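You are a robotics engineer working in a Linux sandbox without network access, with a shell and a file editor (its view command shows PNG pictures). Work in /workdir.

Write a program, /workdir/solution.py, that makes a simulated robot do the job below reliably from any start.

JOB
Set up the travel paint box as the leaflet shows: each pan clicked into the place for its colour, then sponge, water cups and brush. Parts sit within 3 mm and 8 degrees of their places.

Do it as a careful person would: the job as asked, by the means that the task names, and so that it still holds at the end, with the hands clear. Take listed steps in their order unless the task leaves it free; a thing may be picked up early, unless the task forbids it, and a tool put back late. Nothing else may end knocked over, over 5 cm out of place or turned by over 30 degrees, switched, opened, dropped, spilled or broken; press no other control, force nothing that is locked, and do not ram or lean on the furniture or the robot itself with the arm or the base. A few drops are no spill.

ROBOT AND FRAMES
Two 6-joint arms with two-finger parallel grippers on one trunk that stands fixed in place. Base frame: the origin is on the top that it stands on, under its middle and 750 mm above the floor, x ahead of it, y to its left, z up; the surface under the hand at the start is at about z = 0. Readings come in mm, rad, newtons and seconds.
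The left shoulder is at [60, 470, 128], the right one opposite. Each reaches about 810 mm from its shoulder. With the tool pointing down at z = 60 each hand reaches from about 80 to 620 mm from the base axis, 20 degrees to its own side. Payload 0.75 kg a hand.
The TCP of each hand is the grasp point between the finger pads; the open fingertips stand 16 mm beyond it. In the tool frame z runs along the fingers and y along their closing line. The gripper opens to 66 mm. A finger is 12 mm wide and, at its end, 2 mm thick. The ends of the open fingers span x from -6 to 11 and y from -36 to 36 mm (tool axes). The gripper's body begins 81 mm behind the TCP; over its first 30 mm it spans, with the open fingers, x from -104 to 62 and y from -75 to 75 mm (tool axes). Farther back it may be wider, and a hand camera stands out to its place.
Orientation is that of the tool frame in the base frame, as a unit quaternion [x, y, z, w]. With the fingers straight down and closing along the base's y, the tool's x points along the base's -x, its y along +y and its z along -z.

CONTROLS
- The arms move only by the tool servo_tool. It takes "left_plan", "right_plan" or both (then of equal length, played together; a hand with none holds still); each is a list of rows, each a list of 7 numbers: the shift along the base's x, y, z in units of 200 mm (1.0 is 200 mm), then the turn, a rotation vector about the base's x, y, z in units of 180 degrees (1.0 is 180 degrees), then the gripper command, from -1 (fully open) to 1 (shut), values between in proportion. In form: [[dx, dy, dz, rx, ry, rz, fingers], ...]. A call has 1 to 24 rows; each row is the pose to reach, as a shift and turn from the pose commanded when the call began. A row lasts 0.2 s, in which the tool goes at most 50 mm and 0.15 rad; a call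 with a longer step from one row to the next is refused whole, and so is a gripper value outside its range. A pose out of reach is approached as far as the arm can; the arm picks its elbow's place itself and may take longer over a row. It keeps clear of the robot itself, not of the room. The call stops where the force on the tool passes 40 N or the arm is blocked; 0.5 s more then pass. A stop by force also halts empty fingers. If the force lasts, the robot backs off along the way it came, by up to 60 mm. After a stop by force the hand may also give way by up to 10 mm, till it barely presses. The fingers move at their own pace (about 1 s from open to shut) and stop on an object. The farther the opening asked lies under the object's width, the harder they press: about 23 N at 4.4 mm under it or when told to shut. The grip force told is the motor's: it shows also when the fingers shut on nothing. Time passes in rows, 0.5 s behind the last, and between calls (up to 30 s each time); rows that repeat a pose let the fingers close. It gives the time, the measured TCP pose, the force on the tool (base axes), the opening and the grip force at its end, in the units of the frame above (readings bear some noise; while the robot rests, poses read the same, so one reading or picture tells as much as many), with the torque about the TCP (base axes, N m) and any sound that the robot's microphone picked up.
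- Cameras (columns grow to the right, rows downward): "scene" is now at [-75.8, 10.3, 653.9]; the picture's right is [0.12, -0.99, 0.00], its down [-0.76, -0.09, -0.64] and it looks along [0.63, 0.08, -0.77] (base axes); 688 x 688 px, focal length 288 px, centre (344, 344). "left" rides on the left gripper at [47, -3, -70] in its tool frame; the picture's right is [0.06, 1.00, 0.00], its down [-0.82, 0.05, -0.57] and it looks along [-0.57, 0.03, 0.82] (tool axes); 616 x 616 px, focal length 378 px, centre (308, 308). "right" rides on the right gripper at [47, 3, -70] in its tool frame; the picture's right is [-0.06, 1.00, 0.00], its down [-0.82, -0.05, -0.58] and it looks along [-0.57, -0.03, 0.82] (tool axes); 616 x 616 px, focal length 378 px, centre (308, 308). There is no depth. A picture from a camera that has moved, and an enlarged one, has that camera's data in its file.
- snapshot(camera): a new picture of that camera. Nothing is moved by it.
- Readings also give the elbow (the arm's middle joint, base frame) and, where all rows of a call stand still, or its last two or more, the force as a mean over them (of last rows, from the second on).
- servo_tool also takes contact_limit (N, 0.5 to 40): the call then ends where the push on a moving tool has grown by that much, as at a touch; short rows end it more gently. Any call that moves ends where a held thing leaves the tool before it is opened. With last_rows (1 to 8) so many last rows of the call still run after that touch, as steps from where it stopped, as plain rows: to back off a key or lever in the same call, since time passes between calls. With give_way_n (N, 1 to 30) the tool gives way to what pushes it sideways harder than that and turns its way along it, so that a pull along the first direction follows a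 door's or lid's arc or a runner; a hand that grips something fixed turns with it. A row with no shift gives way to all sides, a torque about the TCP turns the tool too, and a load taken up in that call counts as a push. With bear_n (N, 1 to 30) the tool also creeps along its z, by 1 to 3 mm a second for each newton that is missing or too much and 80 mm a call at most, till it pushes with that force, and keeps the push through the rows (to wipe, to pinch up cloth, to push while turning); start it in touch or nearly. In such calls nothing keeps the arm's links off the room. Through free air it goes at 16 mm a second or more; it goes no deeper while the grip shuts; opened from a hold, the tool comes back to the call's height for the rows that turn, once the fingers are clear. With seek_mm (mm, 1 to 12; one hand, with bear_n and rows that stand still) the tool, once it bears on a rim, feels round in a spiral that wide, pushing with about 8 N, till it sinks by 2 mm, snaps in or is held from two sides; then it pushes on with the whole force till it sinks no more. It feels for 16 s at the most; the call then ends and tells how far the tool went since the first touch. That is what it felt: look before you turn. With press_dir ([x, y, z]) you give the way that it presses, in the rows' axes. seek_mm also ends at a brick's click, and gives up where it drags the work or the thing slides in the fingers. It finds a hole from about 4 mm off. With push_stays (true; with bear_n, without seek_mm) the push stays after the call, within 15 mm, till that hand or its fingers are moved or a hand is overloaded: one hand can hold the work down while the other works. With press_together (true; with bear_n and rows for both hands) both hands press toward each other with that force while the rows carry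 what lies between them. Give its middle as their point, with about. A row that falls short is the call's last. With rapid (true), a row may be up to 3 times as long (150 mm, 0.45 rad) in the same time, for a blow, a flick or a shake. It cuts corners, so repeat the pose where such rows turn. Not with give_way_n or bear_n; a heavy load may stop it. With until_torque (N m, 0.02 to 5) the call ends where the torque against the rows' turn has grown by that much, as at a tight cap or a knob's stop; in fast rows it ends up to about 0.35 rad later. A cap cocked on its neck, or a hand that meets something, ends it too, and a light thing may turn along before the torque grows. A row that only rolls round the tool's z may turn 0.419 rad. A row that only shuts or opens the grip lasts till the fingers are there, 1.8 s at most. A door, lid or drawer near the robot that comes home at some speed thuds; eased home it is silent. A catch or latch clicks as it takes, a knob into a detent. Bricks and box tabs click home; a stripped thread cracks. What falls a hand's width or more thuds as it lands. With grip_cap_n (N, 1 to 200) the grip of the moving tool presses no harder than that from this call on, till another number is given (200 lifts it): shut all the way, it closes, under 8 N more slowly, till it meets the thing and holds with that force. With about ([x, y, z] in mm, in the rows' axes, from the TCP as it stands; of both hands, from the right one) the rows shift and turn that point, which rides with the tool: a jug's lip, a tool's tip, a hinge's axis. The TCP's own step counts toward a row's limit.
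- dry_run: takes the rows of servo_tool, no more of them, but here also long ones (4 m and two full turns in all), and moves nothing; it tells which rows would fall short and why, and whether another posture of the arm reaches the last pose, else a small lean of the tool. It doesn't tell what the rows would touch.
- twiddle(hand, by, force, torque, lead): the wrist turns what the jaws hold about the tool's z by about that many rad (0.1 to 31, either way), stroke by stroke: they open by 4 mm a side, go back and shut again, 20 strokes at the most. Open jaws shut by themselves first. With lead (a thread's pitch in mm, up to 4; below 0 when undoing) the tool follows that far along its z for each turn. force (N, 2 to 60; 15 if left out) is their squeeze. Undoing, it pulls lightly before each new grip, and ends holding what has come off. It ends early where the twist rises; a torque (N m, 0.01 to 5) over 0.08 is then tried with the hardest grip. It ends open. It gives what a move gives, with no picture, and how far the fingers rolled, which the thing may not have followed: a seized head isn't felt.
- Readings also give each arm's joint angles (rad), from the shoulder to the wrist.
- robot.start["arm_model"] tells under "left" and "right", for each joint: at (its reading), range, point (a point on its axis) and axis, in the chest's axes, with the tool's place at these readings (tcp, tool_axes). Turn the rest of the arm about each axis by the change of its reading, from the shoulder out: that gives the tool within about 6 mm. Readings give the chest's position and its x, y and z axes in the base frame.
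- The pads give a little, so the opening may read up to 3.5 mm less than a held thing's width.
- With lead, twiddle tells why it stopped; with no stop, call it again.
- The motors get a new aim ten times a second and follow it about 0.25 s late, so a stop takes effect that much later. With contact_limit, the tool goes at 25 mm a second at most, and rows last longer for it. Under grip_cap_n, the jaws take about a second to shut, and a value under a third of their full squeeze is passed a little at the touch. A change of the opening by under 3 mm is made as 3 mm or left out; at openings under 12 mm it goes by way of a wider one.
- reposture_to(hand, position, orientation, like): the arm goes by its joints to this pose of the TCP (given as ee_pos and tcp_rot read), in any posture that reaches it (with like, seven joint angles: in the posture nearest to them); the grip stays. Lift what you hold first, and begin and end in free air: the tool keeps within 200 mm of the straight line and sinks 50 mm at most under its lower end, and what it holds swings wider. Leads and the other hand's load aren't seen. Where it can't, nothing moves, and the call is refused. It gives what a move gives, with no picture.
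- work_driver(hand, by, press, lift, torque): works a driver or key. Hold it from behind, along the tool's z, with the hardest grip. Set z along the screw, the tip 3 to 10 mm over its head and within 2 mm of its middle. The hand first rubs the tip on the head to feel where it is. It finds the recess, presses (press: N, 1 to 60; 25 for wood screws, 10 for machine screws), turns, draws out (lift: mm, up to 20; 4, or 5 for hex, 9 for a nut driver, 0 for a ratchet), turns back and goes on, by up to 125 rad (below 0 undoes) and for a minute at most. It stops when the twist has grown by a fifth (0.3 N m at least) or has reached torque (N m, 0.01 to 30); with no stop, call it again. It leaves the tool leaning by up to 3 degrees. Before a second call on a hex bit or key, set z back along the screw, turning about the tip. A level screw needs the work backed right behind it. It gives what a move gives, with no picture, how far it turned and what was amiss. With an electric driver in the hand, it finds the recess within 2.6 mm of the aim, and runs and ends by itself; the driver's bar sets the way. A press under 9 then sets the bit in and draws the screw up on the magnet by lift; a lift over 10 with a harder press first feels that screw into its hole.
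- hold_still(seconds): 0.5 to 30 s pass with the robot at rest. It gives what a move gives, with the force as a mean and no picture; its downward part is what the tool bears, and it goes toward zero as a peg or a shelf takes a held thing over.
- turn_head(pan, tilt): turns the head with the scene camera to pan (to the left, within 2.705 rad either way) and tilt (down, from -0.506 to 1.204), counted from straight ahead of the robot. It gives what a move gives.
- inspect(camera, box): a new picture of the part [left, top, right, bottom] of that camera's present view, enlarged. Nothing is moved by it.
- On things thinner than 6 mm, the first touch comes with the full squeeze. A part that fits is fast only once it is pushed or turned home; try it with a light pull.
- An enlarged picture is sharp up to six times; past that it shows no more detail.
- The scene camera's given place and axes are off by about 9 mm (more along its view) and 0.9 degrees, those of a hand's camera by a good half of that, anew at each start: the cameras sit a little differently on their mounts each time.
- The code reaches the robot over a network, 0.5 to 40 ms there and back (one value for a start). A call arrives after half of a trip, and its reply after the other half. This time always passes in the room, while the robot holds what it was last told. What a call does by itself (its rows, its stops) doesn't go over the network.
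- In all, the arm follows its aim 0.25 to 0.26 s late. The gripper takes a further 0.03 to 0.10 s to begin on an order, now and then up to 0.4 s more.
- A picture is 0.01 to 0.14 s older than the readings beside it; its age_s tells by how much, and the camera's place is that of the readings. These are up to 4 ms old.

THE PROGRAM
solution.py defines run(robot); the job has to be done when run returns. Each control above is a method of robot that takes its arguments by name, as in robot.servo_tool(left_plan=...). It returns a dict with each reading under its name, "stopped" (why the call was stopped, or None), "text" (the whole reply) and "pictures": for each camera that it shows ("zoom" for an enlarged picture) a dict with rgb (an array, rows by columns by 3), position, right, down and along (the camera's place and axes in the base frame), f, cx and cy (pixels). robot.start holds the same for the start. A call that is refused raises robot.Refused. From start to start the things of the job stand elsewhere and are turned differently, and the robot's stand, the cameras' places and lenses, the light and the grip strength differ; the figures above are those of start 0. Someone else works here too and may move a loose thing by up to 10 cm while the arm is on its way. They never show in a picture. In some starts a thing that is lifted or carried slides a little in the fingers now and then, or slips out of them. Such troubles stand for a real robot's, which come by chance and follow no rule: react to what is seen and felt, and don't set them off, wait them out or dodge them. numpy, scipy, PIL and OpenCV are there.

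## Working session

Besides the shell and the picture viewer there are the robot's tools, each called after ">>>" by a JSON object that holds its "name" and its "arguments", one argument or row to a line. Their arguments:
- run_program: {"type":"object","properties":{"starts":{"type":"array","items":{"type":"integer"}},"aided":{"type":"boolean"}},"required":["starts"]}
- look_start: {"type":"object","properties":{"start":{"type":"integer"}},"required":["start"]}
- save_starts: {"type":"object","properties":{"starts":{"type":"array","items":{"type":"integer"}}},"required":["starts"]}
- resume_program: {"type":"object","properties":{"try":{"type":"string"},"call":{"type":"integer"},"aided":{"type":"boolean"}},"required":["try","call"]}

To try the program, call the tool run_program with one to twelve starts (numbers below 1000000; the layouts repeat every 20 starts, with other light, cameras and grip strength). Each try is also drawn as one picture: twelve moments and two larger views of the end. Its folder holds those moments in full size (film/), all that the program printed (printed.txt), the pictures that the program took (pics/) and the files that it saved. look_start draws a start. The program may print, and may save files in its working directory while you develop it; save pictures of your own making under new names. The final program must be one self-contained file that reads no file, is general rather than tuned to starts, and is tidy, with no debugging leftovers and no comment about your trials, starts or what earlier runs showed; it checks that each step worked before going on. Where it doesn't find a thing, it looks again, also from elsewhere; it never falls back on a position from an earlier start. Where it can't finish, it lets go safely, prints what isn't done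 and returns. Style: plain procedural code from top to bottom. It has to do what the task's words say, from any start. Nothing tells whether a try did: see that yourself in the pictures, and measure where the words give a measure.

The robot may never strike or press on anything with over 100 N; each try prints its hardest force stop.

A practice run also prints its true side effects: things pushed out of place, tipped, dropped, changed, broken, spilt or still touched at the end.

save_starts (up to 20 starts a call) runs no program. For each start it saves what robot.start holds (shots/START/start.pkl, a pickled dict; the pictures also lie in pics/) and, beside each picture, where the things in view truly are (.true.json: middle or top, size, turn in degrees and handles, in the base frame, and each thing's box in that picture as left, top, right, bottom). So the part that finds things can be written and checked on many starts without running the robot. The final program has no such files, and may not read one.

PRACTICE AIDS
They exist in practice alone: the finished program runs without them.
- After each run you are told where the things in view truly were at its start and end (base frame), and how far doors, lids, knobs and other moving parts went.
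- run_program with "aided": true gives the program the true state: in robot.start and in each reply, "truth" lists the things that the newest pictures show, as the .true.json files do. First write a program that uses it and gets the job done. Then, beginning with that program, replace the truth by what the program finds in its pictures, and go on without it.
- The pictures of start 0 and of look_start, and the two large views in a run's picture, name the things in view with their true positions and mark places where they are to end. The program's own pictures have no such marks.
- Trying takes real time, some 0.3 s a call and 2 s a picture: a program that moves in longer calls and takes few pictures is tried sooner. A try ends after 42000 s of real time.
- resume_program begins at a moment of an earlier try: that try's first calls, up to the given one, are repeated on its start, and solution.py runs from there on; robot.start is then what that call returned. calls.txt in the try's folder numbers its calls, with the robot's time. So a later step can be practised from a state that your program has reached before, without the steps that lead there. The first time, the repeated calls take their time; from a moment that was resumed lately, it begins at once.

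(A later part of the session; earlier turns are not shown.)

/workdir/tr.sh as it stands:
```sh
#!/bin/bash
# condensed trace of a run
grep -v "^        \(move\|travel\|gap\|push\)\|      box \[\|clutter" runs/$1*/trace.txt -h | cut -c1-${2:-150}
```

>>> {"name": "run_program", "arguments": {
  "starts": [64,66,67,68,69,70,71,72,73,74,85,100]
}}

```text
start 64: the program ran to its end; ended at 1006 s after 481 calls; force stops 0; side effects: none; picture: runs/021_start64/film.png
truly, at the start (base frame, mm): firm sponge block middle [440.0, 301.0, 23.0], turned -169.0 degrees; small water cup middle [427.0, -65.0, 27.0], turned 77.0 degrees; small water cup middle [273.0, -182.0, 27.0], turned 90.0 degrees; short travel brush middle [466.0, -122.0, 28.0], turned -90.0 degrees; white full pan middle [513.0, -204.0, 19.0], turned -6.0 degrees; yellow full pan middle [233.0, 290.0, 19.0], turned 98.0 degrees; orange full pan middle [167.0, -50.0, 10.0], turned -167.0 degrees; red full pan middle [272.0, 370.0, 19.0], turned 47.0 degrees; pink full pan middle [391.0, 299.0, 19.0], turned 140.0 degrees; purple full pan middle [406.0, -141.0, 19.0], turned 176.0 degrees; blue full pan middle [425.0, 419.0, 10.0], turned 126.0 degrees; teal full pan middle [433.0, -241.0, 6.0], turned -178.0 degrees; green full pan middle [177.0, -91.0, 12.0], turned -122.0 degrees; brown full pan middle [206.0, 355.0, 19.0], turned 103.0 degrees; grey full pan middle [171.0, 108.0, 10.0], turned 0.0 degrees; black full pan middle [208.0, -239.0, 6.0], turned 14.0 degrees
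truly, at the end (base frame, mm): firm sponge block middle [291.0, 185.0, 25.0], turned -90.0 degrees; small water cup middle [265.0, -1.0, 30.0], turned 95.0 degrees; small water cup middle [318.0, -1.0, 30.0], turned 105.0 degrees; short travel brush middle [291.0, 95.0, 30.0], turned -90.0 degrees; white full pan middle [318.0, 152.0, 21.0], turned 90.0 degrees; yellow full pan middle [318.0, 130.0, 21.0], turned 90.0 degrees; orange full pan middle [318.0, 107.0, 21.0], turned -89.0 degrees; red full pan middle [318.0, 84.0, 21.0], turned 90.0 degrees; pink full pan middle [318.0, 61.0, 21.0], turned 90.0 degrees; purple full pan middle [318.0, 38.0, 21.0], turned -90.0 degrees; blue full pan middle [264.0, 152.0, 21.0], turned 90.0 degrees; teal full pan middle [264.0, 130.0, 21.0], turned -90.0 degrees; green full pan middle [264.0, 107.0, 21.0], turned -90.0 degrees; brown full pan middle [264.0, 84.0, 21.0], turned 90.0 degrees; grey full pan middle [264.0, 61.0, 21.0], turned -90.0 degrees; black full pan middle [264.0, 38.0, 21.0], turned 90.0 degrees
The paint box is set up.
calls 473 real 1157 cpu 118

start 66: the program ran to its end; ended at 1245 s after 633 calls; force stops 0; side effects: none; picture: runs/021_start66/film.png
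truly, at the start (base frame, mm): firm sponge block middle [471.0, 359.0, 23.0], turned -134.0 degrees; small water cup middle [427.0, -146.0, 27.0], turned 95.0 degrees; small water cup middle [245.0, -126.0, 27.0], turned -49.0 degrees; short travel brush middle [466.0, -122.0, 28.0], turned -90.0 degrees; white full pan middle [413.0, -213.0, 19.0], turned 132.0 degrees; yellow full pan middle [303.0, 239.0, 19.0], turned -105.0 degrees; orange full pan middle [346.0, -146.0, 19.0], turned -139.0 degrees; red full pan middle [389.0, 422.0, 10.0], turned 141.0 degrees; pink full pan middle [179.0, 120.0, 10.0], turned -167.0 degrees; purple full pan middle [193.0, 6.0, 19.0], turned 97.0 degrees; blue full pan middle [237.0, 327.0, 19.0], turned -38.0 degrees; teal full pan middle [554.0, -165.0, 19.0], turned 110.0 degrees; green full pan middle [338.0, -234.0, 12.0], turned -3.0 degrees; brown full pan middle [302.0, 368.0, 19.0], turned 11.0 degrees; grey full pan middle [358.0, 322.0, 19.0], turned -108.0 degrees; black full pan middle [326.0, -97.0, 19.0], turned 112.0 degrees
truly, at the end (base frame, mm): firm sponge block middle [292.0, 184.0, 25.0], turned -90.0 degrees; small water cup middle [264.0, -2.0, 30.0], turned 88.0 degrees; small water cup middle [318.0, -2.0, 30.0], turned -55.0 degrees; short travel brush middle [291.0, 93.0, 30.0], turned -90.0 degrees; white full pan middle [318.0, 152.0, 21.0], turned 90.0 degrees; yellow full pan middle [318.0, 129.0, 21.0], turned -89.0 degrees; orange full pan middle [318.0, 106.0, 21.0], turned 90.0 degrees; red full pan middle [318.0, 83.0, 21.0], turned 89.0 degrees; pink full pan middle [318.0, 60.0, 21.0], turned 90.0 degrees; purple full pan middle [318.0, 38.0, 21.0], turned 90.0 degrees; blue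 full pan middle [264.0, 152.0, 21.0], turned -90.0 degrees; teal full pan middle [264.0, 129.0, 21.0], turned 90.0 degrees; green full pan middle [264.0, 106.0, 21.0], turned -90.0 degrees; brown full pan middle [264.0, 83.0, 21.0], turned 91.0 degrees; grey full pan middle [264.0, 60.0, 21.0], turned -90.0 degrees; black full pan middle [264.0, 38.0, 21.0], turned -89.0 degrees
The paint box is set up.
calls 631 real 1452 cpu 152

start 67: the program ran to its end; ended at 816 s after 418 calls; force stops 0; side effects: none; picture: runs/021_start67/film.png
truly, at the start (base frame, mm): firm sponge block middle [378.0, 299.0, 23.0], turned 173.0 degrees; small water cup middle [299.0, -88.0, 27.0], turned 137.0 degrees; small water cup middle [370.0, -141.0, 27.0], turned -178.0 degrees; short travel brush middle [466.0, -122.0, 28.0], turned -90.0 degrees; white full pan middle [203.0, -138.0, 19.0], turned 108.0 degrees; yellow full pan middle [246.0, 413.0, 6.0], turned 92.0 degrees; orange full pan middle [198.0, 94.0, 19.0], turned 34.0 degrees; red full pan middle [258.0, 266.0, 19.0], turned 43.0 degrees; pink full pan middle [174.0, 229.0, 10.0], turned -47.0 degrees; purple full pan middle [179.0, 159.0, 12.0], turned 91.0 degrees; blue full pan middle [434.0, 257.0, 19.0], turned -132.0 degrees; teal full pan middle [174.0, -11.0, 6.0], turned 6.0 degrees; green full pan middle [410.0, -240.0, 10.0], turned -149.0 degrees; brown full pan middle [454.0, 345.0, 19.0], turned -99.0 degrees; grey full pan middle [281.0, 374.0, 19.0], turned 118.0 degrees; black full pan middle [206.0, -65.0, 19.0], turned -145.0 degrees
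truly, at the end (base frame, mm): firm sponge block middle [293.0, 185.0, 25.0], turned -90.0 degrees; small water cup middle [319.0, -1.0, 30.0], turned 158.0 degrees; small water cup middle [266.0, -1.0, 30.0], turned -140.0 degrees; short travel brush middle [293.0, 93.0, 30.0], turned -90.0 degrees; white full pan middle [320.0, 153.0, 21.0], turned 90.0 degrees; yellow full pan middle [320.0, 130.0, 21.0], turned 90.0 degrees; orange full pan middle [320.0, 107.0, 21.0], turned 90.0 degrees; red full pan middle [320.0, 84.0, 21.0], turned 90.0 degrees; pink full pan middle [320.0, 62.0, 21.0], turned 90.0 degrees; purple full pan middle [320.0, 39.0, 21.0], turned -90.0 degrees; blue full pan middle [266.0, 153.0, 21.0], turned 90.0 degrees; teal full pan middle [266.0, 130.0, 21.0], turned -90.0 degrees; green full pan middle [266.0, 107.0, 21.0], turned 90.0 degrees; brown full pan middle [266.0, 84.0, 21.0], turned -90.0 degrees; grey full pan middle [266.0, 62.0, 21.0], turned 91.0 degrees; black full pan middle [266.0, 39.0, 21.0], turned -90.0 degrees
The paint box is set up.
calls 412 real 960 cpu 80

start 68: the program ran to its end; ended at 883 s after 448 calls; force stops 0; side effects: none; picture: runs/021_start68/film.png
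truly, at the start (base frame, mm): firm sponge block middle [169.0, 204.0, 8.0], turned -167.0 degrees; small water cup middle [406.0, -255.0, 27.0], turned -61.0 degrees; small water cup middle [535.0, -299.0, 27.0], turned -126.0 degrees; short travel brush middle [467.0, -222.0, 28.0], turned -90.0 degrees; white full pan middle [268.0, -197.0, 19.0], turned -123.0 degrees; yellow full pan middle [387.0, 154.0, 19.0], turned 161.0 degrees; orange full pan middle [379.0, -328.0, 14.0], turned -180.0 degrees; red full pan middle [307.0, 259.0, 19.0], turned -165.0 degrees; pink full pan middle [181.0, 315.0, 6.0], turned 148.0 degrees; purple full pan middle [330.0, -209.0, 19.0], turned 15.0 degrees; blue full pan middle [389.0, 296.0, 19.0], turned -174.0 degrees; teal full pan middle [183.0, -330.0, 6.0], turned -135.0 degrees; green full pan middle [200.0, -245.0, 19.0], turned -36.0 degrees; brown full pan middle [479.0, 227.0, 19.0], turned 18.0 degrees; grey full pan middle [466.0, 278.0, 19.0], turned 152.0 degrees; black full pan middle [206.0, -173.0, 19.0], turned -105.0 degrees
truly, at the end (base frame, mm): firm sponge block middle [291.0, 86.0, 25.0], turned -90.0 degrees; small water cup middle [318.0, -101.0, 30.0], turned -54.0 degrees; small water cup middle [265.0, -101.0, 30.0], turned -50.0 degrees; short travel brush middle [291.0, -4.0, 30.0], turned -90.0 degrees; white full pan middle [318.0, 53.0, 21.0], turned 90.0 degrees; yellow full pan middle [318.0, 30.0, 21.0], turned 90.0 degrees; orange full pan middle [318.0, 7.0, 21.0], turned 91.0 degrees; red full pan middle [318.0, -15.0, 21.0], turned 91.0 degrees; pink full pan middle [318.0, -38.0, 21.0], turned -90.0 degrees; purple full pan middle [318.0, -61.0, 21.0], turned -90.0 degrees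; blue full pan middle [264.0, 53.0, 21.0], turned 90.0 degrees; teal full pan middle [264.0, 30.0, 21.0], turned 90.0 degrees; green full pan middle [264.0, 7.0, 21.0], turned -90.0 degrees; brown full pan middle [264.0, -16.0, 21.0], turned -90.0 degrees; grey full pan middle [264.0, -38.0, 21.0], turned 90.0 degrees; black full pan middle [264.0, -61.0, 21.0], turned -90.0 degrees
The paint box is set up.
calls 442 real 1033 cpu 82

start 69: the program ran to its end; ended at 918 s after 455 calls; force stops 0; side effects: none; picture: runs/021_start69/film.png
truly, at the start (base frame, mm): firm sponge block middle [467.0, 221.0, 23.0], turned 135.0 degrees; small water cup middle [425.0, -182.0, 27.0], turned -173.0 degrees; small water cup middle [196.0, -231.0, 27.0], turned -56.0 degrees; short travel brush middle [467.0, -222.0, 28.0], turned -90.0 degrees; white full pan middle [257.0, -239.0, 19.0], turned -98.0 degrees; yellow full pan middle [331.0, 176.0, 19.0], turned -175.0 degrees; orange full pan middle [201.0, -31.0, 19.0], turned 163.0 degrees; red full pan middle [173.0, 297.0, 10.0], turned 175.0 degrees; pink full pan middle [302.0, 294.0, 19.0], turned 38.0 degrees; purple full pan middle [220.0, -178.0, 19.0], turned -27.0 degrees; blue full pan middle [420.0, 152.0, 19.0], turned -59.0 degrees; teal full pan middle [429.0, -268.0, 19.0], turned -99.0 degrees; green full pan middle [406.0, -310.0, 19.0], turned 106.0 degrees; brown full pan middle [208.0, 233.0, 19.0], turned 177.0 degrees; grey full pan middle [450.0, 286.0, 19.0], turned -165.0 degrees; black full pan middle [361.0, -202.0, 19.0], turned 91.0 degrees
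truly, at the end (base frame, mm): firm sponge block middle [293.0, 85.0, 25.0], turned 90.0 degrees; small water cup middle [265.0, -101.0, 30.0], turned -161.0 degrees; small water cup middle [320.0, -101.0, 30.0], turned -61.0 degrees; short travel brush middle [293.0, -5.0, 30.0], turned -90.0 degrees; white full pan middle [320.0, 53.0, 21.0], turned 90.0 degrees; yellow full pan middle [320.0, 30.0, 21.0], turned -90.0 degrees; orange full pan middle [320.0, 7.0, 21.0], turned 90.0 degrees; red full pan middle [320.0, -16.0, 21.0], turned -90.0 degrees; pink full pan middle [320.0, -38.0, 21.0], turned 90.0 degrees; purple full pan middle [320.0, -61.0, 21.0], turned -90.0 degrees; blue full pan middle [266.0, 53.0, 21.0], turned -91.0 degrees; teal full pan middle [266.0, 30.0, 21.0], turned 90.0 degrees; green full pan middle [266.0, 7.0, 21.0], turned 90.0 degrees; brown full pan middle [266.0, -16.0, 21.0], turned -90.0 degrees; grey full pan middle [266.0, -38.0, 21.0], turned 90.0 degrees; black full pan middle [266.0, -61.0, 21.0], turned 90.0 degrees
The paint box is set up.
calls 453 real 1000 cpu 79

start 70: the program ran to its end; ended at 785 s after 397 calls; force stops 0; side effects: none; picture: runs/021_start70/film.png
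truly, at the start (base frame, mm): firm sponge block middle [420.0, 248.0, 23.0], turned 91.0 degrees; small water cup middle [343.0, -64.0, 27.0], turned -174.0 degrees; small water cup middle [306.0, -169.0, 27.0], turned 7.0 degrees; short travel brush middle [466.0, -122.0, 28.0], turned -90.0 degrees; white full pan middle [186.0, 37.0, 15.0], turned 56.0 degrees; yellow full pan middle [433.0, 379.0, 19.0], turned 137.0 degrees; orange full pan middle [394.0, -243.0, 10.0], turned 86.0 degrees; red full pan middle [452.0, 294.0, 19.0], turned -135.0 degrees; pink full pan middle [334.0, 332.0, 19.0], turned -116.0 degrees; purple full pan middle [207.0, -159.0, 19.0], turned 38.0 degrees; blue full pan middle [277.0, 251.0, 19.0], turned 155.0 degrees; teal full pan middle [299.0, -95.0, 19.0], turned -8.0 degrees; green full pan middle [204.0, 112.0, 19.0], turned -16.0 degrees; brown full pan middle [393.0, 313.0, 19.0], turned 5.0 degrees; grey full pan middle [199.0, 284.0, 19.0], turned -4.0 degrees; black full pan middle [224.0, -80.0, 19.0], turned 46.0 degrees
truly, at the end (base frame, mm): firm sponge block middle [293.0, 185.0, 25.0], turned 90.0 degrees; small water cup middle [264.0, -1.0, 30.0], turned -138.0 degrees; small water cup middle [318.0, -1.0, 30.0], turned 51.0 degrees; short travel brush middle [292.0, 94.0, 30.0], turned -90.0 degrees; white full pan middle [319.0, 153.0, 21.0], turned -90.0 degrees; yellow full pan middle [319.0, 130.0, 21.0], turned 90.0 degrees; orange full pan middle [319.0, 107.0, 21.0], turned 91.0 degrees; red full pan middle [319.0, 84.0, 21.0], turned 90.0 degrees; pink full pan middle [319.0, 61.0, 21.0], turned -90.0 degrees; purple full pan middle [319.0, 39.0, 21.0], turned 90.0 degrees; blue full pan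 middle [265.0, 153.0, 21.0], turned 90.0 degrees; teal full pan middle [265.0, 130.0, 21.0], turned 89.0 degrees; green full pan middle [265.0, 107.0, 21.0], turned -90.0 degrees; brown full pan middle [265.0, 84.0, 21.0], turned 90.0 degrees; grey full pan middle [265.0, 62.0, 21.0], turned -91.0 degrees; black full pan middle [265.0, 39.0, 21.0], turned 89.0 degrees
The paint box is set up.
calls 395 real 946 cpu 71

start 71: the program ran to its end; ended at 930 s after 442 calls; force stops 0; side effects: none; picture: runs/021_start71/film.png
truly, at the start (base frame, mm): firm sponge block middle [465.0, 263.0, 23.0], turned -40.0 degrees; small water cup middle [353.0, -77.0, 27.0], turned 71.0 degrees; small water cup middle [419.0, -146.0, 27.0], turned -14.0 degrees; short travel brush middle [466.0, -122.0, 28.0], turned -90.0 degrees; white full pan middle [503.0, -167.0, 19.0], turned -70.0 degrees; yellow full pan middle [208.0, 295.0, 19.0], turned -133.0 degrees; orange full pan middle [207.0, -203.0, 19.0], turned -103.0 degrees; red full pan middle [266.0, 372.0, 19.0], turned 2.0 degrees; pink full pan middle [170.0, 374.0, 10.0], turned 32.0 degrees; purple full pan middle [194.0, -90.0, 19.0], turned -81.0 degrees; blue full pan middle [461.0, 345.0, 19.0], turned 5.0 degrees; teal full pan middle [275.0, -137.0, 19.0], turned 85.0 degrees; green full pan middle [318.0, -202.0, 19.0], turned 178.0 degrees; grey full pan middle [417.0, 330.0, 19.0], turned -178.0 degrees; black full pan middle [433.0, -232.0, 12.0], turned 0.0 degrees; travel paint box middle [292.0, 90.0, 22.0], turned -90.0 degrees
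truly, at the end (base frame, mm): firm sponge block middle [292.0, 185.0, 25.0], turned 90.0 degrees; small water cup middle [265.0, -1.0, 30.0], turned 133.0 degrees; small water cup middle [319.0, 0.0, 30.0], turned 9.0 degrees; short travel brush middle [292.0, 94.0, 30.0], turned -90.0 degrees; white full pan middle [319.0, 153.0, 21.0], turned 90.0 degrees; yellow full pan middle [319.0, 130.0, 21.0], turned -90.0 degrees; orange full pan middle [319.0, 107.0, 21.0], turned 90.0 degrees; red full pan middle [319.0, 85.0, 21.0], turned 91.0 degrees; pink full pan middle [319.0, 62.0, 21.0], turned -90.0 degrees; purple full pan middle [319.0, 39.0, 21.0], turned 90.0 degrees; blue full pan middle [265.0, 153.0, 21.0], turned 90.0 degrees; teal full pan middle [265.0, 130.0, 21.0], turned -90.0 degrees; green full pan middle [265.0, 107.0, 21.0], turned 91.0 degrees; brown full pan middle [265.0, 85.0, 21.0], turned -90.0 degrees; grey full pan middle [265.0, 62.0, 21.0], turned 90.0 degrees; black full pan middle [265.0, 39.0, 21.0], turned 90.0 degrees
truly, parts that move: teal gift box front wall turns from 90 (shut) to 0 (open) degrees: -0 at the start, -0 to -0 on the way, -0 at the end
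The paint box is set up.
calls 433 real 1099 cpu 125

start 72: the program ran to its end; ended at 945 s after 462 calls; force stops 0; side effects: none; picture: runs/021_start72/film.png
truly, at the start (base frame, mm): firm sponge block middle [206.0, 315.0, 19.0], turned 165.0 degrees; small water cup middle [259.0, -205.0, 27.0], turned 83.0 degrees; small water cup middle [414.0, -336.0, 20.0], turned 65.0 degrees; short travel brush middle [466.0, -222.0, 28.0], turned -90.0 degrees; white full pan middle [195.0, -243.0, 19.0], turned 96.0 degrees; yellow full pan middle [396.0, 274.0, 19.0], turned -73.0 degrees; orange full pan middle [328.0, -195.0, 19.0], turned -108.0 degrees; red full pan middle [280.0, 319.0, 10.0], turned 130.0 degrees; pink full pan middle [420.0, 142.0, 19.0], turned 49.0 degrees; purple full pan middle [181.0, 55.0, 13.0], turned 88.0 degrees; blue full pan middle [309.0, 192.0, 19.0], turned -154.0 degrees; teal full pan middle [208.0, -346.0, 10.0], turned 104.0 degrees; green full pan middle [201.0, -46.0, 19.0], turned 40.0 degrees; brown full pan middle [198.0, 223.0, 19.0], turned 38.0 degrees; grey full pan middle [468.0, 141.0, 19.0], turned 10.0 degrees; black full pan middle [409.0, -206.0, 19.0], turned -54.0 degrees
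truly, at the end (base frame, mm): firm sponge block middle [292.0, 85.0, 25.0], turned -90.0 degrees; small water cup middle [319.0, -101.0, 30.0], turned 89.0 degrees; small water cup middle [264.0, -101.0, 30.0], turned -153.0 degrees; short travel brush middle [292.0, -4.0, 30.0], turned -90.0 degrees; white full pan middle [319.0, 52.0, 21.0], turned -91.0 degrees; yellow full pan middle [319.0, 29.0, 21.0], turned -90.0 degrees; orange full pan middle [319.0, 7.0, 21.0], turned -90.0 degrees; red full pan middle [319.0, -16.0, 21.0], turned 89.0 degrees; pink full pan middle [319.0, -39.0, 21.0], turned -90.0 degrees; purple full pan middle [319.0, -62.0, 21.0], turned 90.0 degrees; blue full pan middle [265.0, 52.0, 21.0], turned 90.0 degrees; teal full pan middle [265.0, 30.0, 21.0], turned -90.0 degrees; green full pan middle [265.0, 7.0, 21.0], turned 90.0 degrees; brown full pan middle [265.0, -16.0, 21.0], turned 90.0 degrees; grey full pan middle [265.0, -39.0, 21.0], turned -90.0 degrees; black full pan middle [265.0, -62.0, 21.0], turned -90.0 degrees
The paint box is set up.
calls 456 real 1135 cpu 130

start 73: the program ran to its end; ended at 947 s after 462 calls; force stops 0; side effects: none; picture: runs/021_start73/film.png
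truly, at the start (base frame, mm): firm sponge block middle [463.0, 356.0, 23.0], turned -176.0 degrees; small water cup middle [213.0, -70.0, 27.0], turned 141.0 degrees; small water cup middle [327.0, -234.0, 21.0], turned -165.0 degrees; short travel brush middle [466.0, -122.0, 28.0], turned -90.0 degrees; white full pan middle [360.0, -151.0, 19.0], turned 115.0 degrees; yellow full pan middle [413.0, 294.0, 19.0], turned -158.0 degrees; orange full pan middle [229.0, -235.0, 6.0], turned -98.0 degrees; red full pan middle [333.0, 411.0, 13.0], turned 49.0 degrees; pink full pan middle [318.0, 248.0, 19.0], turned -110.0 degrees; purple full pan middle [177.0, 165.0, 10.0], turned -146.0 degrees; blue full pan middle [399.0, 234.0, 19.0], turned -65.0 degrees; teal full pan middle [542.0, -183.0, 19.0], turned -33.0 degrees; green full pan middle [307.0, -160.0, 19.0], turned -21.0 degrees; brown full pan middle [408.0, 399.0, 19.0], turned -125.0 degrees; grey full pan middle [391.0, 341.0, 19.0], turned 56.0 degrees; black full pan middle [173.0, -204.0, 10.0], turned 32.0 degrees
truly, at the end (base frame, mm): firm sponge block middle [294.0, 185.0, 25.0], turned -90.0 degrees; small water cup middle [318.0, -1.0, 30.0], turned 138.0 degrees; small water cup middle [265.0, -1.0, 30.0], turned -5.0 degrees; short travel brush middle [292.0, 94.0, 30.0], turned -90.0 degrees; white full pan middle [320.0, 152.0, 21.0], turned 89.0 degrees; yellow full pan middle [320.0, 130.0, 21.0], turned 90.0 degrees; orange full pan middle [320.0, 107.0, 21.0], turned 90.0 degrees; red full pan middle [319.0, 84.0, 21.0], turned 89.0 degrees; pink full pan middle [319.0, 61.0, 21.0], turned -90.0 degrees; purple full pan middle [319.0, 38.0, 21.0], turned 89.0 degrees;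 blue full pan middle [266.0, 153.0, 21.0], turned -91.0 degrees; teal full pan middle [266.0, 130.0, 21.0], turned -90.0 degrees; green full pan middle [266.0, 107.0, 21.0], turned 90.0 degrees; brown full pan middle [265.0, 84.0, 21.0], turned -90.0 degrees; grey full pan middle [265.0, 62.0, 21.0], turned -91.0 degrees; black full pan middle [265.0, 39.0, 21.0], turned -91.0 degrees
The paint box is set up.
calls 456 real 1089 cpu 92

start 74: the program ran to its end; ended at 961 s after 455 calls; force stops 0; side effects: none; picture: runs/021_start74/film.png
truly, at the start (base frame, mm): firm sponge block middle [174.0, 301.0, 8.0], turned 156.0 degrees; small water cup middle [408.0, -171.0, 27.0], turned -23.0 degrees; small water cup middle [260.0, -304.0, 27.0], turned -25.0 degrees; short travel brush middle [467.0, -222.0, 28.0], turned -90.0 degrees; white full pan middle [234.0, -166.0, 19.0], turned -27.0 degrees; yellow full pan middle [335.0, 240.0, 19.0], turned -174.0 degrees; orange full pan middle [526.0, -250.0, 19.0], turned -36.0 degrees; red full pan middle [423.0, 243.0, 19.0], turned 57.0 degrees; pink full pan middle [323.0, 152.0, 19.0], turned -119.0 degrees; purple full pan middle [281.0, -177.0, 19.0], turned 35.0 degrees; blue full pan middle [170.0, 77.0, 6.0], turned -64.0 degrees; teal full pan middle [181.0, -177.0, 13.0], turned 111.0 degrees; green full pan middle [205.0, -257.0, 19.0], turned -5.0 degrees; brown full pan middle [377.0, 295.0, 19.0], turned 85.0 degrees; grey full pan middle [199.0, 224.0, 19.0], turned -27.0 degrees; black full pan middle [419.0, -314.0, 19.0], turned 118.0 degrees
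truly, at the end (base frame, mm): firm sponge block middle [292.0, 85.0, 25.0], turned 90.0 degrees; small water cup middle [264.0, -102.0, 30.0], turned -3.0 degrees; small water cup middle [318.0, -102.0, 30.0], turned -5.0 degrees; short travel brush middle [291.0, -6.0, 30.0], turned -90.0 degrees; white full pan middle [318.0, 52.0, 21.0], turned -91.0 degrees; yellow full pan middle [318.0, 29.0, 21.0], turned 90.0 degrees; orange full pan middle [318.0, 7.0, 21.0], turned 90.0 degrees; red full pan middle [318.0, -16.0, 21.0], turned -90.0 degrees; pink full pan middle [318.0, -39.0, 21.0], turned 90.0 degrees; purple full pan middle [318.0, -62.0, 21.0], turned -90.0 degrees; blue full pan middle [264.0, 52.0, 21.0], turned -90.0 degrees; teal full pan middle [264.0, 29.0, 21.0], turned -90.0 degrees; green full pan middle [264.0, 7.0, 21.0], turned 90.0 degrees; brown full pan middle [264.0, -16.0, 21.0], turned 90.0 degrees; grey full pan middle [264.0, -39.0, 21.0], turned -90.0 degrees; black full pan middle [264.0, -62.0, 21.0], turned 90.0 degrees
The paint box is set up.
calls 451 real 1157 cpu 132

start 85: the program ran to its end; ended at 791 s after 408 calls; force stops 0; side effects: none; picture: runs/021_start85/film.png
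truly, at the start (base frame, mm): firm sponge block middle [452.0, 314.0, 23.0], turned -150.0 degrees; small water cup middle [404.0, -52.0, 27.0], turned -92.0 degrees; small water cup middle [353.0, -189.0, 27.0], turned 68.0 degrees; short travel brush middle [466.0, -122.0, 28.0], turned -90.0 degrees; white full pan middle [237.0, -88.0, 19.0], turned -44.0 degrees; yellow full pan middle [211.0, 289.0, 19.0], turned 79.0 degrees; orange full pan middle [420.0, -233.0, 6.0], turned -101.0 degrees; red full pan middle [341.0, 287.0, 19.0], turned 86.0 degrees; pink full pan middle [178.0, 105.0, 12.0], turned -90.0 degrees; purple full pan middle [383.0, -118.0, 19.0], turned -38.0 degrees; blue full pan middle [199.0, 159.0, 19.0], turned -112.0 degrees; teal full pan middle [521.0, -160.0, 19.0], turned 74.0 degrees; green full pan middle [285.0, -95.0, 19.0], turned -55.0 degrees; brown full pan middle [181.0, 385.0, 6.0], turned -179.0 degrees; grey full pan middle [177.0, 208.0, 12.0], turned 124.0 degrees; black full pan middle [292.0, -227.0, 15.0], turned -26.0 degrees
truly, at the end (base frame, mm): firm sponge block middle [291.0, 185.0, 25.0], turned 90.0 degrees; small water cup middle [264.0, -1.0, 30.0], turned -64.0 degrees; small water cup middle [318.0, -1.0, 30.0], turned 109.0 degrees; short travel brush middle [292.0, 95.0, 30.0], turned -90.0 degrees; white full pan middle [318.0, 153.0, 21.0], turned 90.0 degrees; yellow full pan middle [318.0, 130.0, 21.0], turned 90.0 degrees; orange full pan middle [318.0, 107.0, 21.0], turned -90.0 degrees; red full pan middle [318.0, 85.0, 21.0], turned 90.0 degrees; pink full pan middle [318.0, 62.0, 21.0], turned 90.0 degrees; purple full pan middle [319.0, 39.0, 21.0], turned -91.0 degrees; blue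 full pan middle [264.0, 153.0, 21.0], turned -90.0 degrees; teal full pan middle [264.0, 130.0, 21.0], turned 90.0 degrees; green full pan middle [264.0, 107.0, 21.0], turned 90.0 degrees; brown full pan middle [264.0, 85.0, 21.0], turned 90.0 degrees; grey full pan middle [264.0, 62.0, 21.0], turned 90.0 degrees; black full pan middle [265.0, 39.0, 21.0], turned 90.0 degrees
The paint box is set up.
calls 399 real 957 cpu 72

start 100: the program ran to its end; ended at 1000 s after 476 calls; force stops 0; side effects: none; picture: runs/021_start100/film.png
truly, at the start (base frame, mm): firm sponge block middle [478.0, 361.0, 23.0], turned -134.0 degrees; small water cup middle [397.0, -95.0, 27.0], turned -90.0 degrees; small water cup middle [196.0, -210.0, 27.0], turned 40.0 degrees; short travel brush middle [466.0, -122.0, 28.0], turned -90.0 degrees; white full pan middle [413.0, -153.0, 19.0], turned 179.0 degrees; yellow full pan middle [156.0, 171.0, 6.0], turned -30.0 degrees; orange full pan middle [365.0, -231.0, 13.0], turned 178.0 degrees; red full pan middle [197.0, 406.0, 15.0], turned -23.0 degrees; pink full pan middle [403.0, 359.0, 19.0], turned 30.0 degrees; purple full pan middle [368.0, -176.0, 19.0], turned 17.0 degrees; blue full pan middle [180.0, 72.0, 13.0], turned -122.0 degrees; teal full pan middle [273.0, -126.0, 19.0], turned -126.0 degrees; green full pan middle [199.0, 2.0, 19.0], turned 93.0 degrees; brown full pan middle [446.0, 279.0, 19.0], turned -13.0 degrees; grey full pan middle [355.0, 390.0, 19.0], turned 37.0 degrees; black full pan middle [249.0, -230.0, 13.0], turned 0.0 degrees
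truly, at the end (base frame, mm): firm sponge block middle [292.0, 185.0, 25.0], turned -90.0 degrees; small water cup middle [319.0, -1.0, 30.0], turned -85.0 degrees; small water cup middle [265.0, -1.0, 30.0], turned 3.0 degrees; short travel brush middle [292.0, 94.0, 30.0], turned -90.0 degrees; white full pan middle [318.0, 153.0, 21.0], turned -91.0 degrees; yellow full pan middle [318.0, 130.0, 21.0], turned 90.0 degrees; orange full pan middle [319.0, 107.0, 21.0], turned 89.0 degrees; red full pan middle [319.0, 84.0, 21.0], turned -90.0 degrees; pink full pan middle [319.0, 62.0, 21.0], turned -90.0 degrees; purple full pan middle [319.0, 39.0, 21.0], turned 90.0 degrees; blue full pan middle [264.0, 153.0, 21.0], turned 90.0 degrees; teal full pan middle [264.0, 130.0, 21.0], turned 90.0 degrees; green full pan middle [265.0, 107.0, 21.0], turned 90.0 degrees; brown full pan middle [265.0, 84.0, 21.0], turned 90.0 degrees; grey full pan middle [265.0, 62.0, 21.0], turned -90.0 degrees; black full pan middle [265.0, 39.0, 21.0], turned 90.0 degrees
The paint box is set up.
calls 467 real 1207 cpu 144
```

```bash
cd /workdir
python summ.py 021 | cut -c1-150; grep -h "!! call" runs/021*/trace.txt | grep -v "heard snap" | cut -c1-190
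```

```text
===== runs/021_start100 The paint box is set up. | calls 467 real 1207 cpu 144
   yellow True picks=3 lowers=4 notthere=1 search=1 denied=1 pics ['42']
   orange True picks=2 lowers=3 pics ['67']
   white True picks=2 lowers=3 pics ['75']
   green True picks=2 lowers=4 clickfail=1 unseated=1 pics ['103']
===== runs/021_start64 The paint box is set up. | calls 473 real 1157 cpu 118
   orange True picks=2 lowers=3 pics ['52']
   white True picks=3 lowers=6 spot=2 lowfail=2 pics ['60']
   teal True picks=2 lowers=3 pics ['83']
   grey True picks=3 lowers=4 pics ['91']
   green True picks=1 lowers=2 unseated=1 pics ['102']
   blue True picks=2 lowers=3 pics ['107']
===== runs/021_start66 The paint box is set up. | calls 631 real 1452 cpu 152
   ready True search=2 pics ['31']
   red True picks=2 lowers=3 pics ['38']
   pink True picks=4 pickfail=1 lowers=5 notthere=1 search=1 pics ['51']
   white True picks=2 lowers=3 pics ['79']
   green False picks=10 lowers=20 clickfail=8 unseated=11 pics ['107']
   brush True picks=2 lowers=4 unseated=3 pics ['177']
===== runs/021_start67 The paint box is set up. | calls 412 real 960 cpu 80
   pink True picks=2 lowers=3 pics ['47']
   green True picks=2 lowers=3 pics ['86']
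   sponge True picks=1 lowers=2 unseated=1 pics ['100']
   brush True picks=1 lowers=2 unseated=1 pics ['115']
===== runs/021_start68 The paint box is set up. | calls 442 real 1033 cpu 82
   orange True picks=2 lowers=3 pics ['53']
   grey True picks=1 lowers=2 unseated=1 pics ['81']
   sponge True picks=2 lowers=3 pics ['98']
   brush True picks=1 pickfail=1 lowers=2 notthere=1 search=1 pics ['115']
===== runs/021_start69 The paint box is set up. | calls 453 real 1000 cpu 79
   purple True picks=3 lowers=6 clickfail=2 unseated=6 pics ['30']
   red True picks=3 lowers=4 pics ['45']
===== runs/021_start70 The paint box is set up. | calls 395 real 946 cpu 71
   orange True picks=2 lowers=4 reach=1 spot=1 lowfail=1 pics ['52']
===== runs/021_start71 The paint box is set up. | calls 433 real 1099 cpu 125
   pink True picks=2 pickfail=1 lowers=3 notthere=1 search=1 pics ['47']
   white True picks=2 lowers=3 pics ['69']
===== runs/021_start72 The paint box is set up. | calls 456 real 1135 cpu 130
   red True picks=2 lowers=4 notthere=1 search=1 pics ['37']
   orange True picks=1 lowers=4 pics ['64']
   teal True picks=3 lowers=4 pics ['86']
   == CHECK clicks 12 loose 0 unseated=1 pics []
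===== runs/021_start73 The paint box is set up. | calls 456 real 1089 cpu 92
   purple True picks=2 lowers=3 pics ['32']
   white True picks=2 lowers=3 pics ['60']
   black True picks=2 lowers=3 pics ['68']
   teal True picks=2 lowers=3 pics ['81']
===== runs/021_start74 The paint box is set up. | calls 451 real 1157 cpu 132
   orange True picks=2 pickfail=2 lowers=3 notthere=1 search=1 pics ['53']
   sponge True picks=2 lowers=3 pics ['107']
===== runs/021_start85 The paint box is set up. | calls 399 real 957 cpu 72
   brown True picks=2 lowers=3 denied=4 pics ['67']
      !! call 156 ["right hand out of reach, approached as far as the arm can: row 11 (row 11: the arm would meet the robot's body; short by 5.0 mm and 0.0 rad)"]
```

```bash
cd /workdir && ./tr.sh 021_start66 140 | sed 's/  */ /g' | grep -v "seated?\|stop at\|held pic\|heard snap\| plan " | head -170
```

```text
calibrate left True 9 [-0.4 -0. -0. -0.1 -0.1 1.1 0. -0.2 0.5 3.9 3. 0. 10.9 1.6 -3.1 0.3 0.1 -0.1] box [294.5 92.3 18. 0
calibrate right True 18 [-1.2 -0.9 0.7 2.7 0.5 4.3 0. 0.6 0.4 7. 1.2 0. 0.7 -2.4 0.9 -0. 0.3 0. ] box [291.3 90.9 18. 
identify pic 31 missing ['brush'] cpu 19
identify pic 32 missing [] cpu 1
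ready True cpu 36 real 272
 look pic 33 purple moved [ 1.5 0.8 -0.4 0.3 -0. -0. ] at [192.4 6.4 18.9] tilt 0 share 0.97 len 213 col 0.10
 PICK purple left w19 o32 tilt 0>0 final gap 18.2
 look pic 36 purple SEATED
 look pic 37 purple SEATED
 CLICK purple True
== INSTALL purple True cpu 1 real 310
 look pic 38 red moved [ -0.6 -1.3 -0.3 26.2 177.9 -1.3] at [388.6 422.5 9.2] tilt 90 share 0.85 len 241 col 0.28
 PICK red left w30 o43 tilt 50>40 [127.3 212.4 6. ] gap 29.2
 look pic 40 red moved [-0.2 0.1 -0.1 1.1 -1.1 0.1] at [127.3 211.7 5.8] tilt 1 share 0.96 len 182 col 0.15
 look pic 41 red moved [ 0. 0. 0.1 -1.8 -1.6 180. ] at [127.4 211.7 6. ] tilt 0 share 0.96 len 213 col 0.30
 PICK red left w19 o32 tilt 0>0 final gap 18.1
 look pic 44 red SEATED
 look pic 45 red SEATED
 CLICK red True
== INSTALL red True cpu 8 real 388
 look pic 46 yellow moved [ 0.5 -0.2 -0.7 1.5 0.5 179.7] at [302.5 239.7 18.6] tilt 0 share 0.93 len 239 col 0.32
 PICK yellow left w30 o43 tilt 0>0 final gap 29.1
 look pic 49 yellow SEATED
 look pic 50 yellow SEATED
 CLICK yellow True
== INSTALL yellow True cpu 1 real 425
 look pic 51 pink moved [ 1.6 -0.3 -0.1 -179.3 -10.1 -3.3] at [179. 120.3 9.9] tilt 90 share 0.84 len 144 col 0.12
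 PICK pink left w30 o43 tilt 0>0 [341.3 275.7 22.5] gap 29.1
 look pic 53 pink moved [ -0. 0.2 0.1 -180. -0.1 0.5] at [342.3 275.9 22.4] tilt 90 share 0.86 len 145 col 0.09
 look pic 54 pink NOT THERE share 0.22 len 49 col 0.09
 PICK pink FAILED
identify pic 62 missing [] cpu 32
 look pic 63 pink moved [-0.7 -0.5 0.1 -0.2 0.2 0. ] at [439.8 271.3 22.5] tilt 90 share 0.86 len 145 col 0.07
 PICK pink left w30 o43 tilt 0>0 [341.2 276.1 22.5] gap 29.2
 look pic 65 pink moved [ 0.1 -0.2 0.1 -179.8 0.3 0.6] at [342. 275.7 22.3] tilt 90 share 0.85 len 145 col 0.03
 look pic 66 pink moved [ 0.8 0. -0.5 -0.1 -0.4 0.2] at [342.8 275.7 21.8] tilt 90 share 0.85 len 241 col 0.30
 PICK pink left w30 o43 tilt 50>40 [126. 211.7 6. ] gap 29.2
 look pic 68 pink moved [ 0.1 0.1 -0.1 0.8 -1.1 -0.1] at [125.2 211. 6.3] tilt 1 share 0.97 len 182 col 0.17
 look pic 69 pink moved [ 0.1 0.3 -0.8 3.1 2.8 -179.9] at [125.3 211.2 5.6] tilt 1 share 0.95 len 211 col 0.11
 PICK pink left w30 o43 tilt 1>0 final gap 29.2
 look pic 72 pink SEATED
 look pic 73 pink SEATED
 CLICK pink True
== INSTALL pink True cpu 56 real 687
 look pic 74 orange moved [ -0.6 1.1 -0. 1.9 -0.1 179.9] at [ 343.5 -146.3 19.2] tilt 0 share 0.93 len 183 col 0.06
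 PICK orange right w30 o43 tilt 20>20 final gap 29.1
 look pic 77 orange SEATED
 look pic 78 orange SEATED
 CLICK orange True
== INSTALL orange True cpu 1 real 738
 look pic 79 white moved [ -1.3 1. 0.8 -0. -1.4 -179.6] at [ 409.8 -214. 20.1] tilt 1 share 0.93 len 201 col 0.14
 PICK white right w19 o32 tilt 1>0 [128.5 -29.7 6. ] gap 18.2
 look pic 81 white moved [ 0. -0.7 0.9 -1. -0.2 -0.2] at [128.4 -30.4 6.8] tilt 1 share 0.89 len 200 col 0.13
 look pic 82 white moved [ 0.6 -0.3 -0.5 0.8 0. 0.2] at [129. -30.6 6.3] tilt 0 share 0.86 len 211 col 0.16
 PICK white left w30 o43 tilt 0>0 final gap 29.1
 look pic 85 white SEATED
 look pic 86 white SEATED
 CLICK white True
== INSTALL white True cpu 8 real 811
 look pic 87 black moved [-0.6 0.6 0.4 -0.9 -0.1 -0.1] at [323.8 -97.5 19.5] tilt 1 share 0.89 len 200 col 0.16
 PICK black right w19 o32 tilt 1>0 final gap 18.2
 look pic 90 black SEATED
 look pic 91 black SEATED
 CLICK black True
== INSTALL black True cpu 1 real 867
 look pic 92 brown moved [ -0.3 -1.4 -0.3 -0.2 -0. -179.9] at [301.5 368.5 18.5] tilt 0 share 0.96 len 213 col 0.18
 PICK brown left w19 o32 tilt 0>0 final gap 18.1
 look pic 95 brown SEATED
 look pic 96 brown SEATED
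 CLICK brown True
== INSTALL brown True cpu 1 real 907
 look pic 97 teal moved [-1.1 0.8 0.9 -0.3 -0.3 -0.1] at [ 551.8 -166.3 19.7] tilt 0 share 0.91 len 182 col 0.15
 PICK teal right w30 o43 tilt 20>20 final gap 29.1
 look pic 100 teal SEATED
 look pic 101 teal SEATED
 CLICK teal True
== INSTALL teal True cpu 6 real 967
 look pic 102 grey moved [ 0.1 -0.9 -0.7 0.9 -0.5 179.7] at [357.5 322.3 18.6] tilt 0 share 0.95 len 239 col 0.06
 PICK grey left w30 o43 tilt 0>0 final gap 29.2
 look pic 105 grey SEATED
 look pic 106 grey SEATED
 CLICK grey True
== INSTALL grey True cpu 1 real 1001
 look pic 107 green moved [-1.2 1.5 0.3 1.4 4.5 3.1] at [ 334.6 -234.7 12.7] tilt 30 share 0.88 len 158 col 0.20
 PICK green right w19 o32 tilt 11>20 [125.8 -27.4 6. ] gap 18.6
 look pic 109 green moved [ 0.4 -0.6 -0. -0.2 -0.3 -0.8] at [126.1 -27.1 6.1] tilt 0 share 0.92 len 181 col 0.17
 look pic 110 green moved [ 0.8 -0.2 0.2 0.3 0.2 -0.1] at [126.9 -27.2 6.3] tilt 0 share 0.93 len 239 col 0.26
 PICK green left w30 o43 tilt 0>0 final gap 29.1
 look pic 114 green SEATED
 look pic 115 green moved [ 0.4 -0.1 1.6 1.1 0.5 0.1] at [264.5 106.2 22.6] tilt 1 share 0.95 len 213 col 0.14
 CLICK green False
 look pic 116 green SEATED
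 PICK green left w30 o43 tilt 0>0 final gap 29.2
 look pic 119 green moved [ 0. 0.1 0.1 1.6 0. -0.3] at [264.2 106. 22.6] tilt 1 share 0.88 len 237 col 0.11
 look pic 120 green moved [ 0.1 -0.2 -0. -0.1 -2.4 179.9] at [264.3 105.9 22.6] tilt 1 share 0.94 len 213 col 0.14
 CLICK green False
 look pic 121 green SEATED
 PICK green left w30 o43 tilt 1>0 final gap 29.2
 look pic 124 green moved [ 0.2 0.3 -0. 1.7 0.3 -0.3] at [264.2 106.1 22.4] tilt 1 share 0.90 len 237 col 0.18
 look pic 125 green moved [ -0.1 -0.2 -0. -0.1 2.7 -179.9] at [264.1 105.9 22.4] tilt 1 share 0.93 len 213 col 0.36
 CLICK green False
 look pic 126 green SEATED
 PICK green left w30 o43 tilt 0>0 final gap 29.2
 look pic 129 green moved [ 0. 0.1 -0.1 1.4 0.1 0.2] at [264.1 106.2 22.5] tilt 1 share 0.90 len 236 col 0.17
 look pic 130 green moved [ 0.3 0.1 0.1 0.1 -2.5 179.9] at [264.3 106.3 22.6] tilt 1 share 0.93 len 213 col 0.30
 CLICK green False
 look pic 131 green SEATED
 PICK green left w30 o43 tilt 0>0 final gap 29.1
 look pic 134 green SEATED
 look pic 135 green moved [ 0. -0.1 1.9 1.4 0.4 0.3] at [265. 106.4 22.8] tilt 1 share 0.92 len 213 col 0.18
 CLICK green False
 look pic 136 green SEATED
 PICK green left w30 o43 tilt 0>0 final gap 29.2
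 look pic 139 green SEATED
 look pic 140 green moved [ 0.1 -0. 2.1 1.3 0.4 -0.1] at [264.1 107. 23. ] tilt 1 share 0.92 len 213 col 0.18
 CLICK green False
 look pic 141 green SEATED
 PICK green left w30 o43 tilt 0>0 final gap 29.2
 look pic 144 green SEATED
 look pic 145 green moved [ 0. -0.1 1.5 1.4 0.4 0. ] at [263.7 106.9 22.7] tilt 1 share 0.90 len 213 col 0.19
 CLICK green False
 look pic 146 green SEATED
 PICK green left w30 o43 tilt 0>0 final gap 29.2
 look pic 149 green SEATED
 look pic 150 green moved [-0.2 0.2 1.5 1.5 0.4 0. ] at [263.7 106.5 22.6] tilt 1 share 0.92 len 210 col 0.15
 CLICK green False
 look pic 151 green SEATED
 PICK green left w30 o43 tilt 1>0 final gap 29.2
 look pic 154 green SEATED
== INSTALL green False cpu 22 real 1275
 look pic 155 blue moved [ 0.5 -1.1 -1.3 1. 2. 179.9] at [236.4 327.3 18.1] tilt 0 share 0.96 len 239 col 0.06
 PICK blue left w30 o43 tilt 0>0 final gap 29.2
 look pic 158 blue SEATED
 look pic 159 blue SEATED
 CLICK blue True
== INSTALL blue True cpu 1 real 1310
== CHECK clicks 11 loose 5
 look pic 161 green SEATED
 CLICK green True
== INSTALL green True cpu 0 real 1324
== CHECK clicks 12 loose 4
 look pic 163 sponge moved [-0.6 -0.4 -0.5 0.4 -0.6 -0. ] at [470.3 359.4 22.8] tilt 0 share 0.92 len 171 col 0.02
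 PICK sponge left w16 o29 tilt 0>0 final gap 12.5
 look pic 166 sponge SEATED
== INSTALL sponge True cpu 1 real 1351
== CHECK clicks 12 loose 3
 look pic 168 back cup moved [-0.1 1.7 0.5 -0.2 -0.4 9.3] at [ 243.5 -125.8 27.5] tilt 0 share 0.86 len 222 col 0.11
 PICK back cup right w34 o47 tilt 10>10 final gap 33.3
 look pic 171 back cup SEATED
== INSTALL back cup True cpu 1 real 1374
 look pic 172 front cup moved [-1.9 1.1 0.6 -0. -0.3 -4.9] at [ 424.5 -146.9 27.6] tilt 0 share 0.86 len 221 col 0.18
 PICK front cup right w34 o47 tilt 0>0 final gap 33.4
 look pic 175 front cup SEATED
== INSTALL front cup True cpu 1 real 1395
== CHECK clicks 12 loose 1
 look pic 177 brush moved [-1.2 2. -0.4 0.6 -0. 0.1] at [ 464.2 -121.6 27.8] tilt 90 share 0.61 len 236 col 0.15
 PICK brush right w8 o15 tilt 10>10 final gap 7.7
 look pic 180 brush moved [ 0.1 2.1 -1. -0.1 -179.8 -1.1] at [291.1 96.1 30.2] tilt 89 share 0.61 len 236 col 0.13
 look pic 181 brush moved [-0.4 0.5 -0.3 -1.3 -0.1 -0.1] at [290.7 96.6 29.9] tilt 91 share 0.61 len 236 col 0.11
 look pic 182 brush moved [0.4 0.1 0.3 0.6 0.2 0.1] at [291.1 96.7 30.2] tilt 90 share 0.61 len 236 col 0.16
 PICK brush left w8 o15 tilt 0>0 final gap 8.1
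 look pic 185 brush SEATED
== INSTALL brush True cpu 2 real 1448
== CHECK clicks 12 loose 0
```

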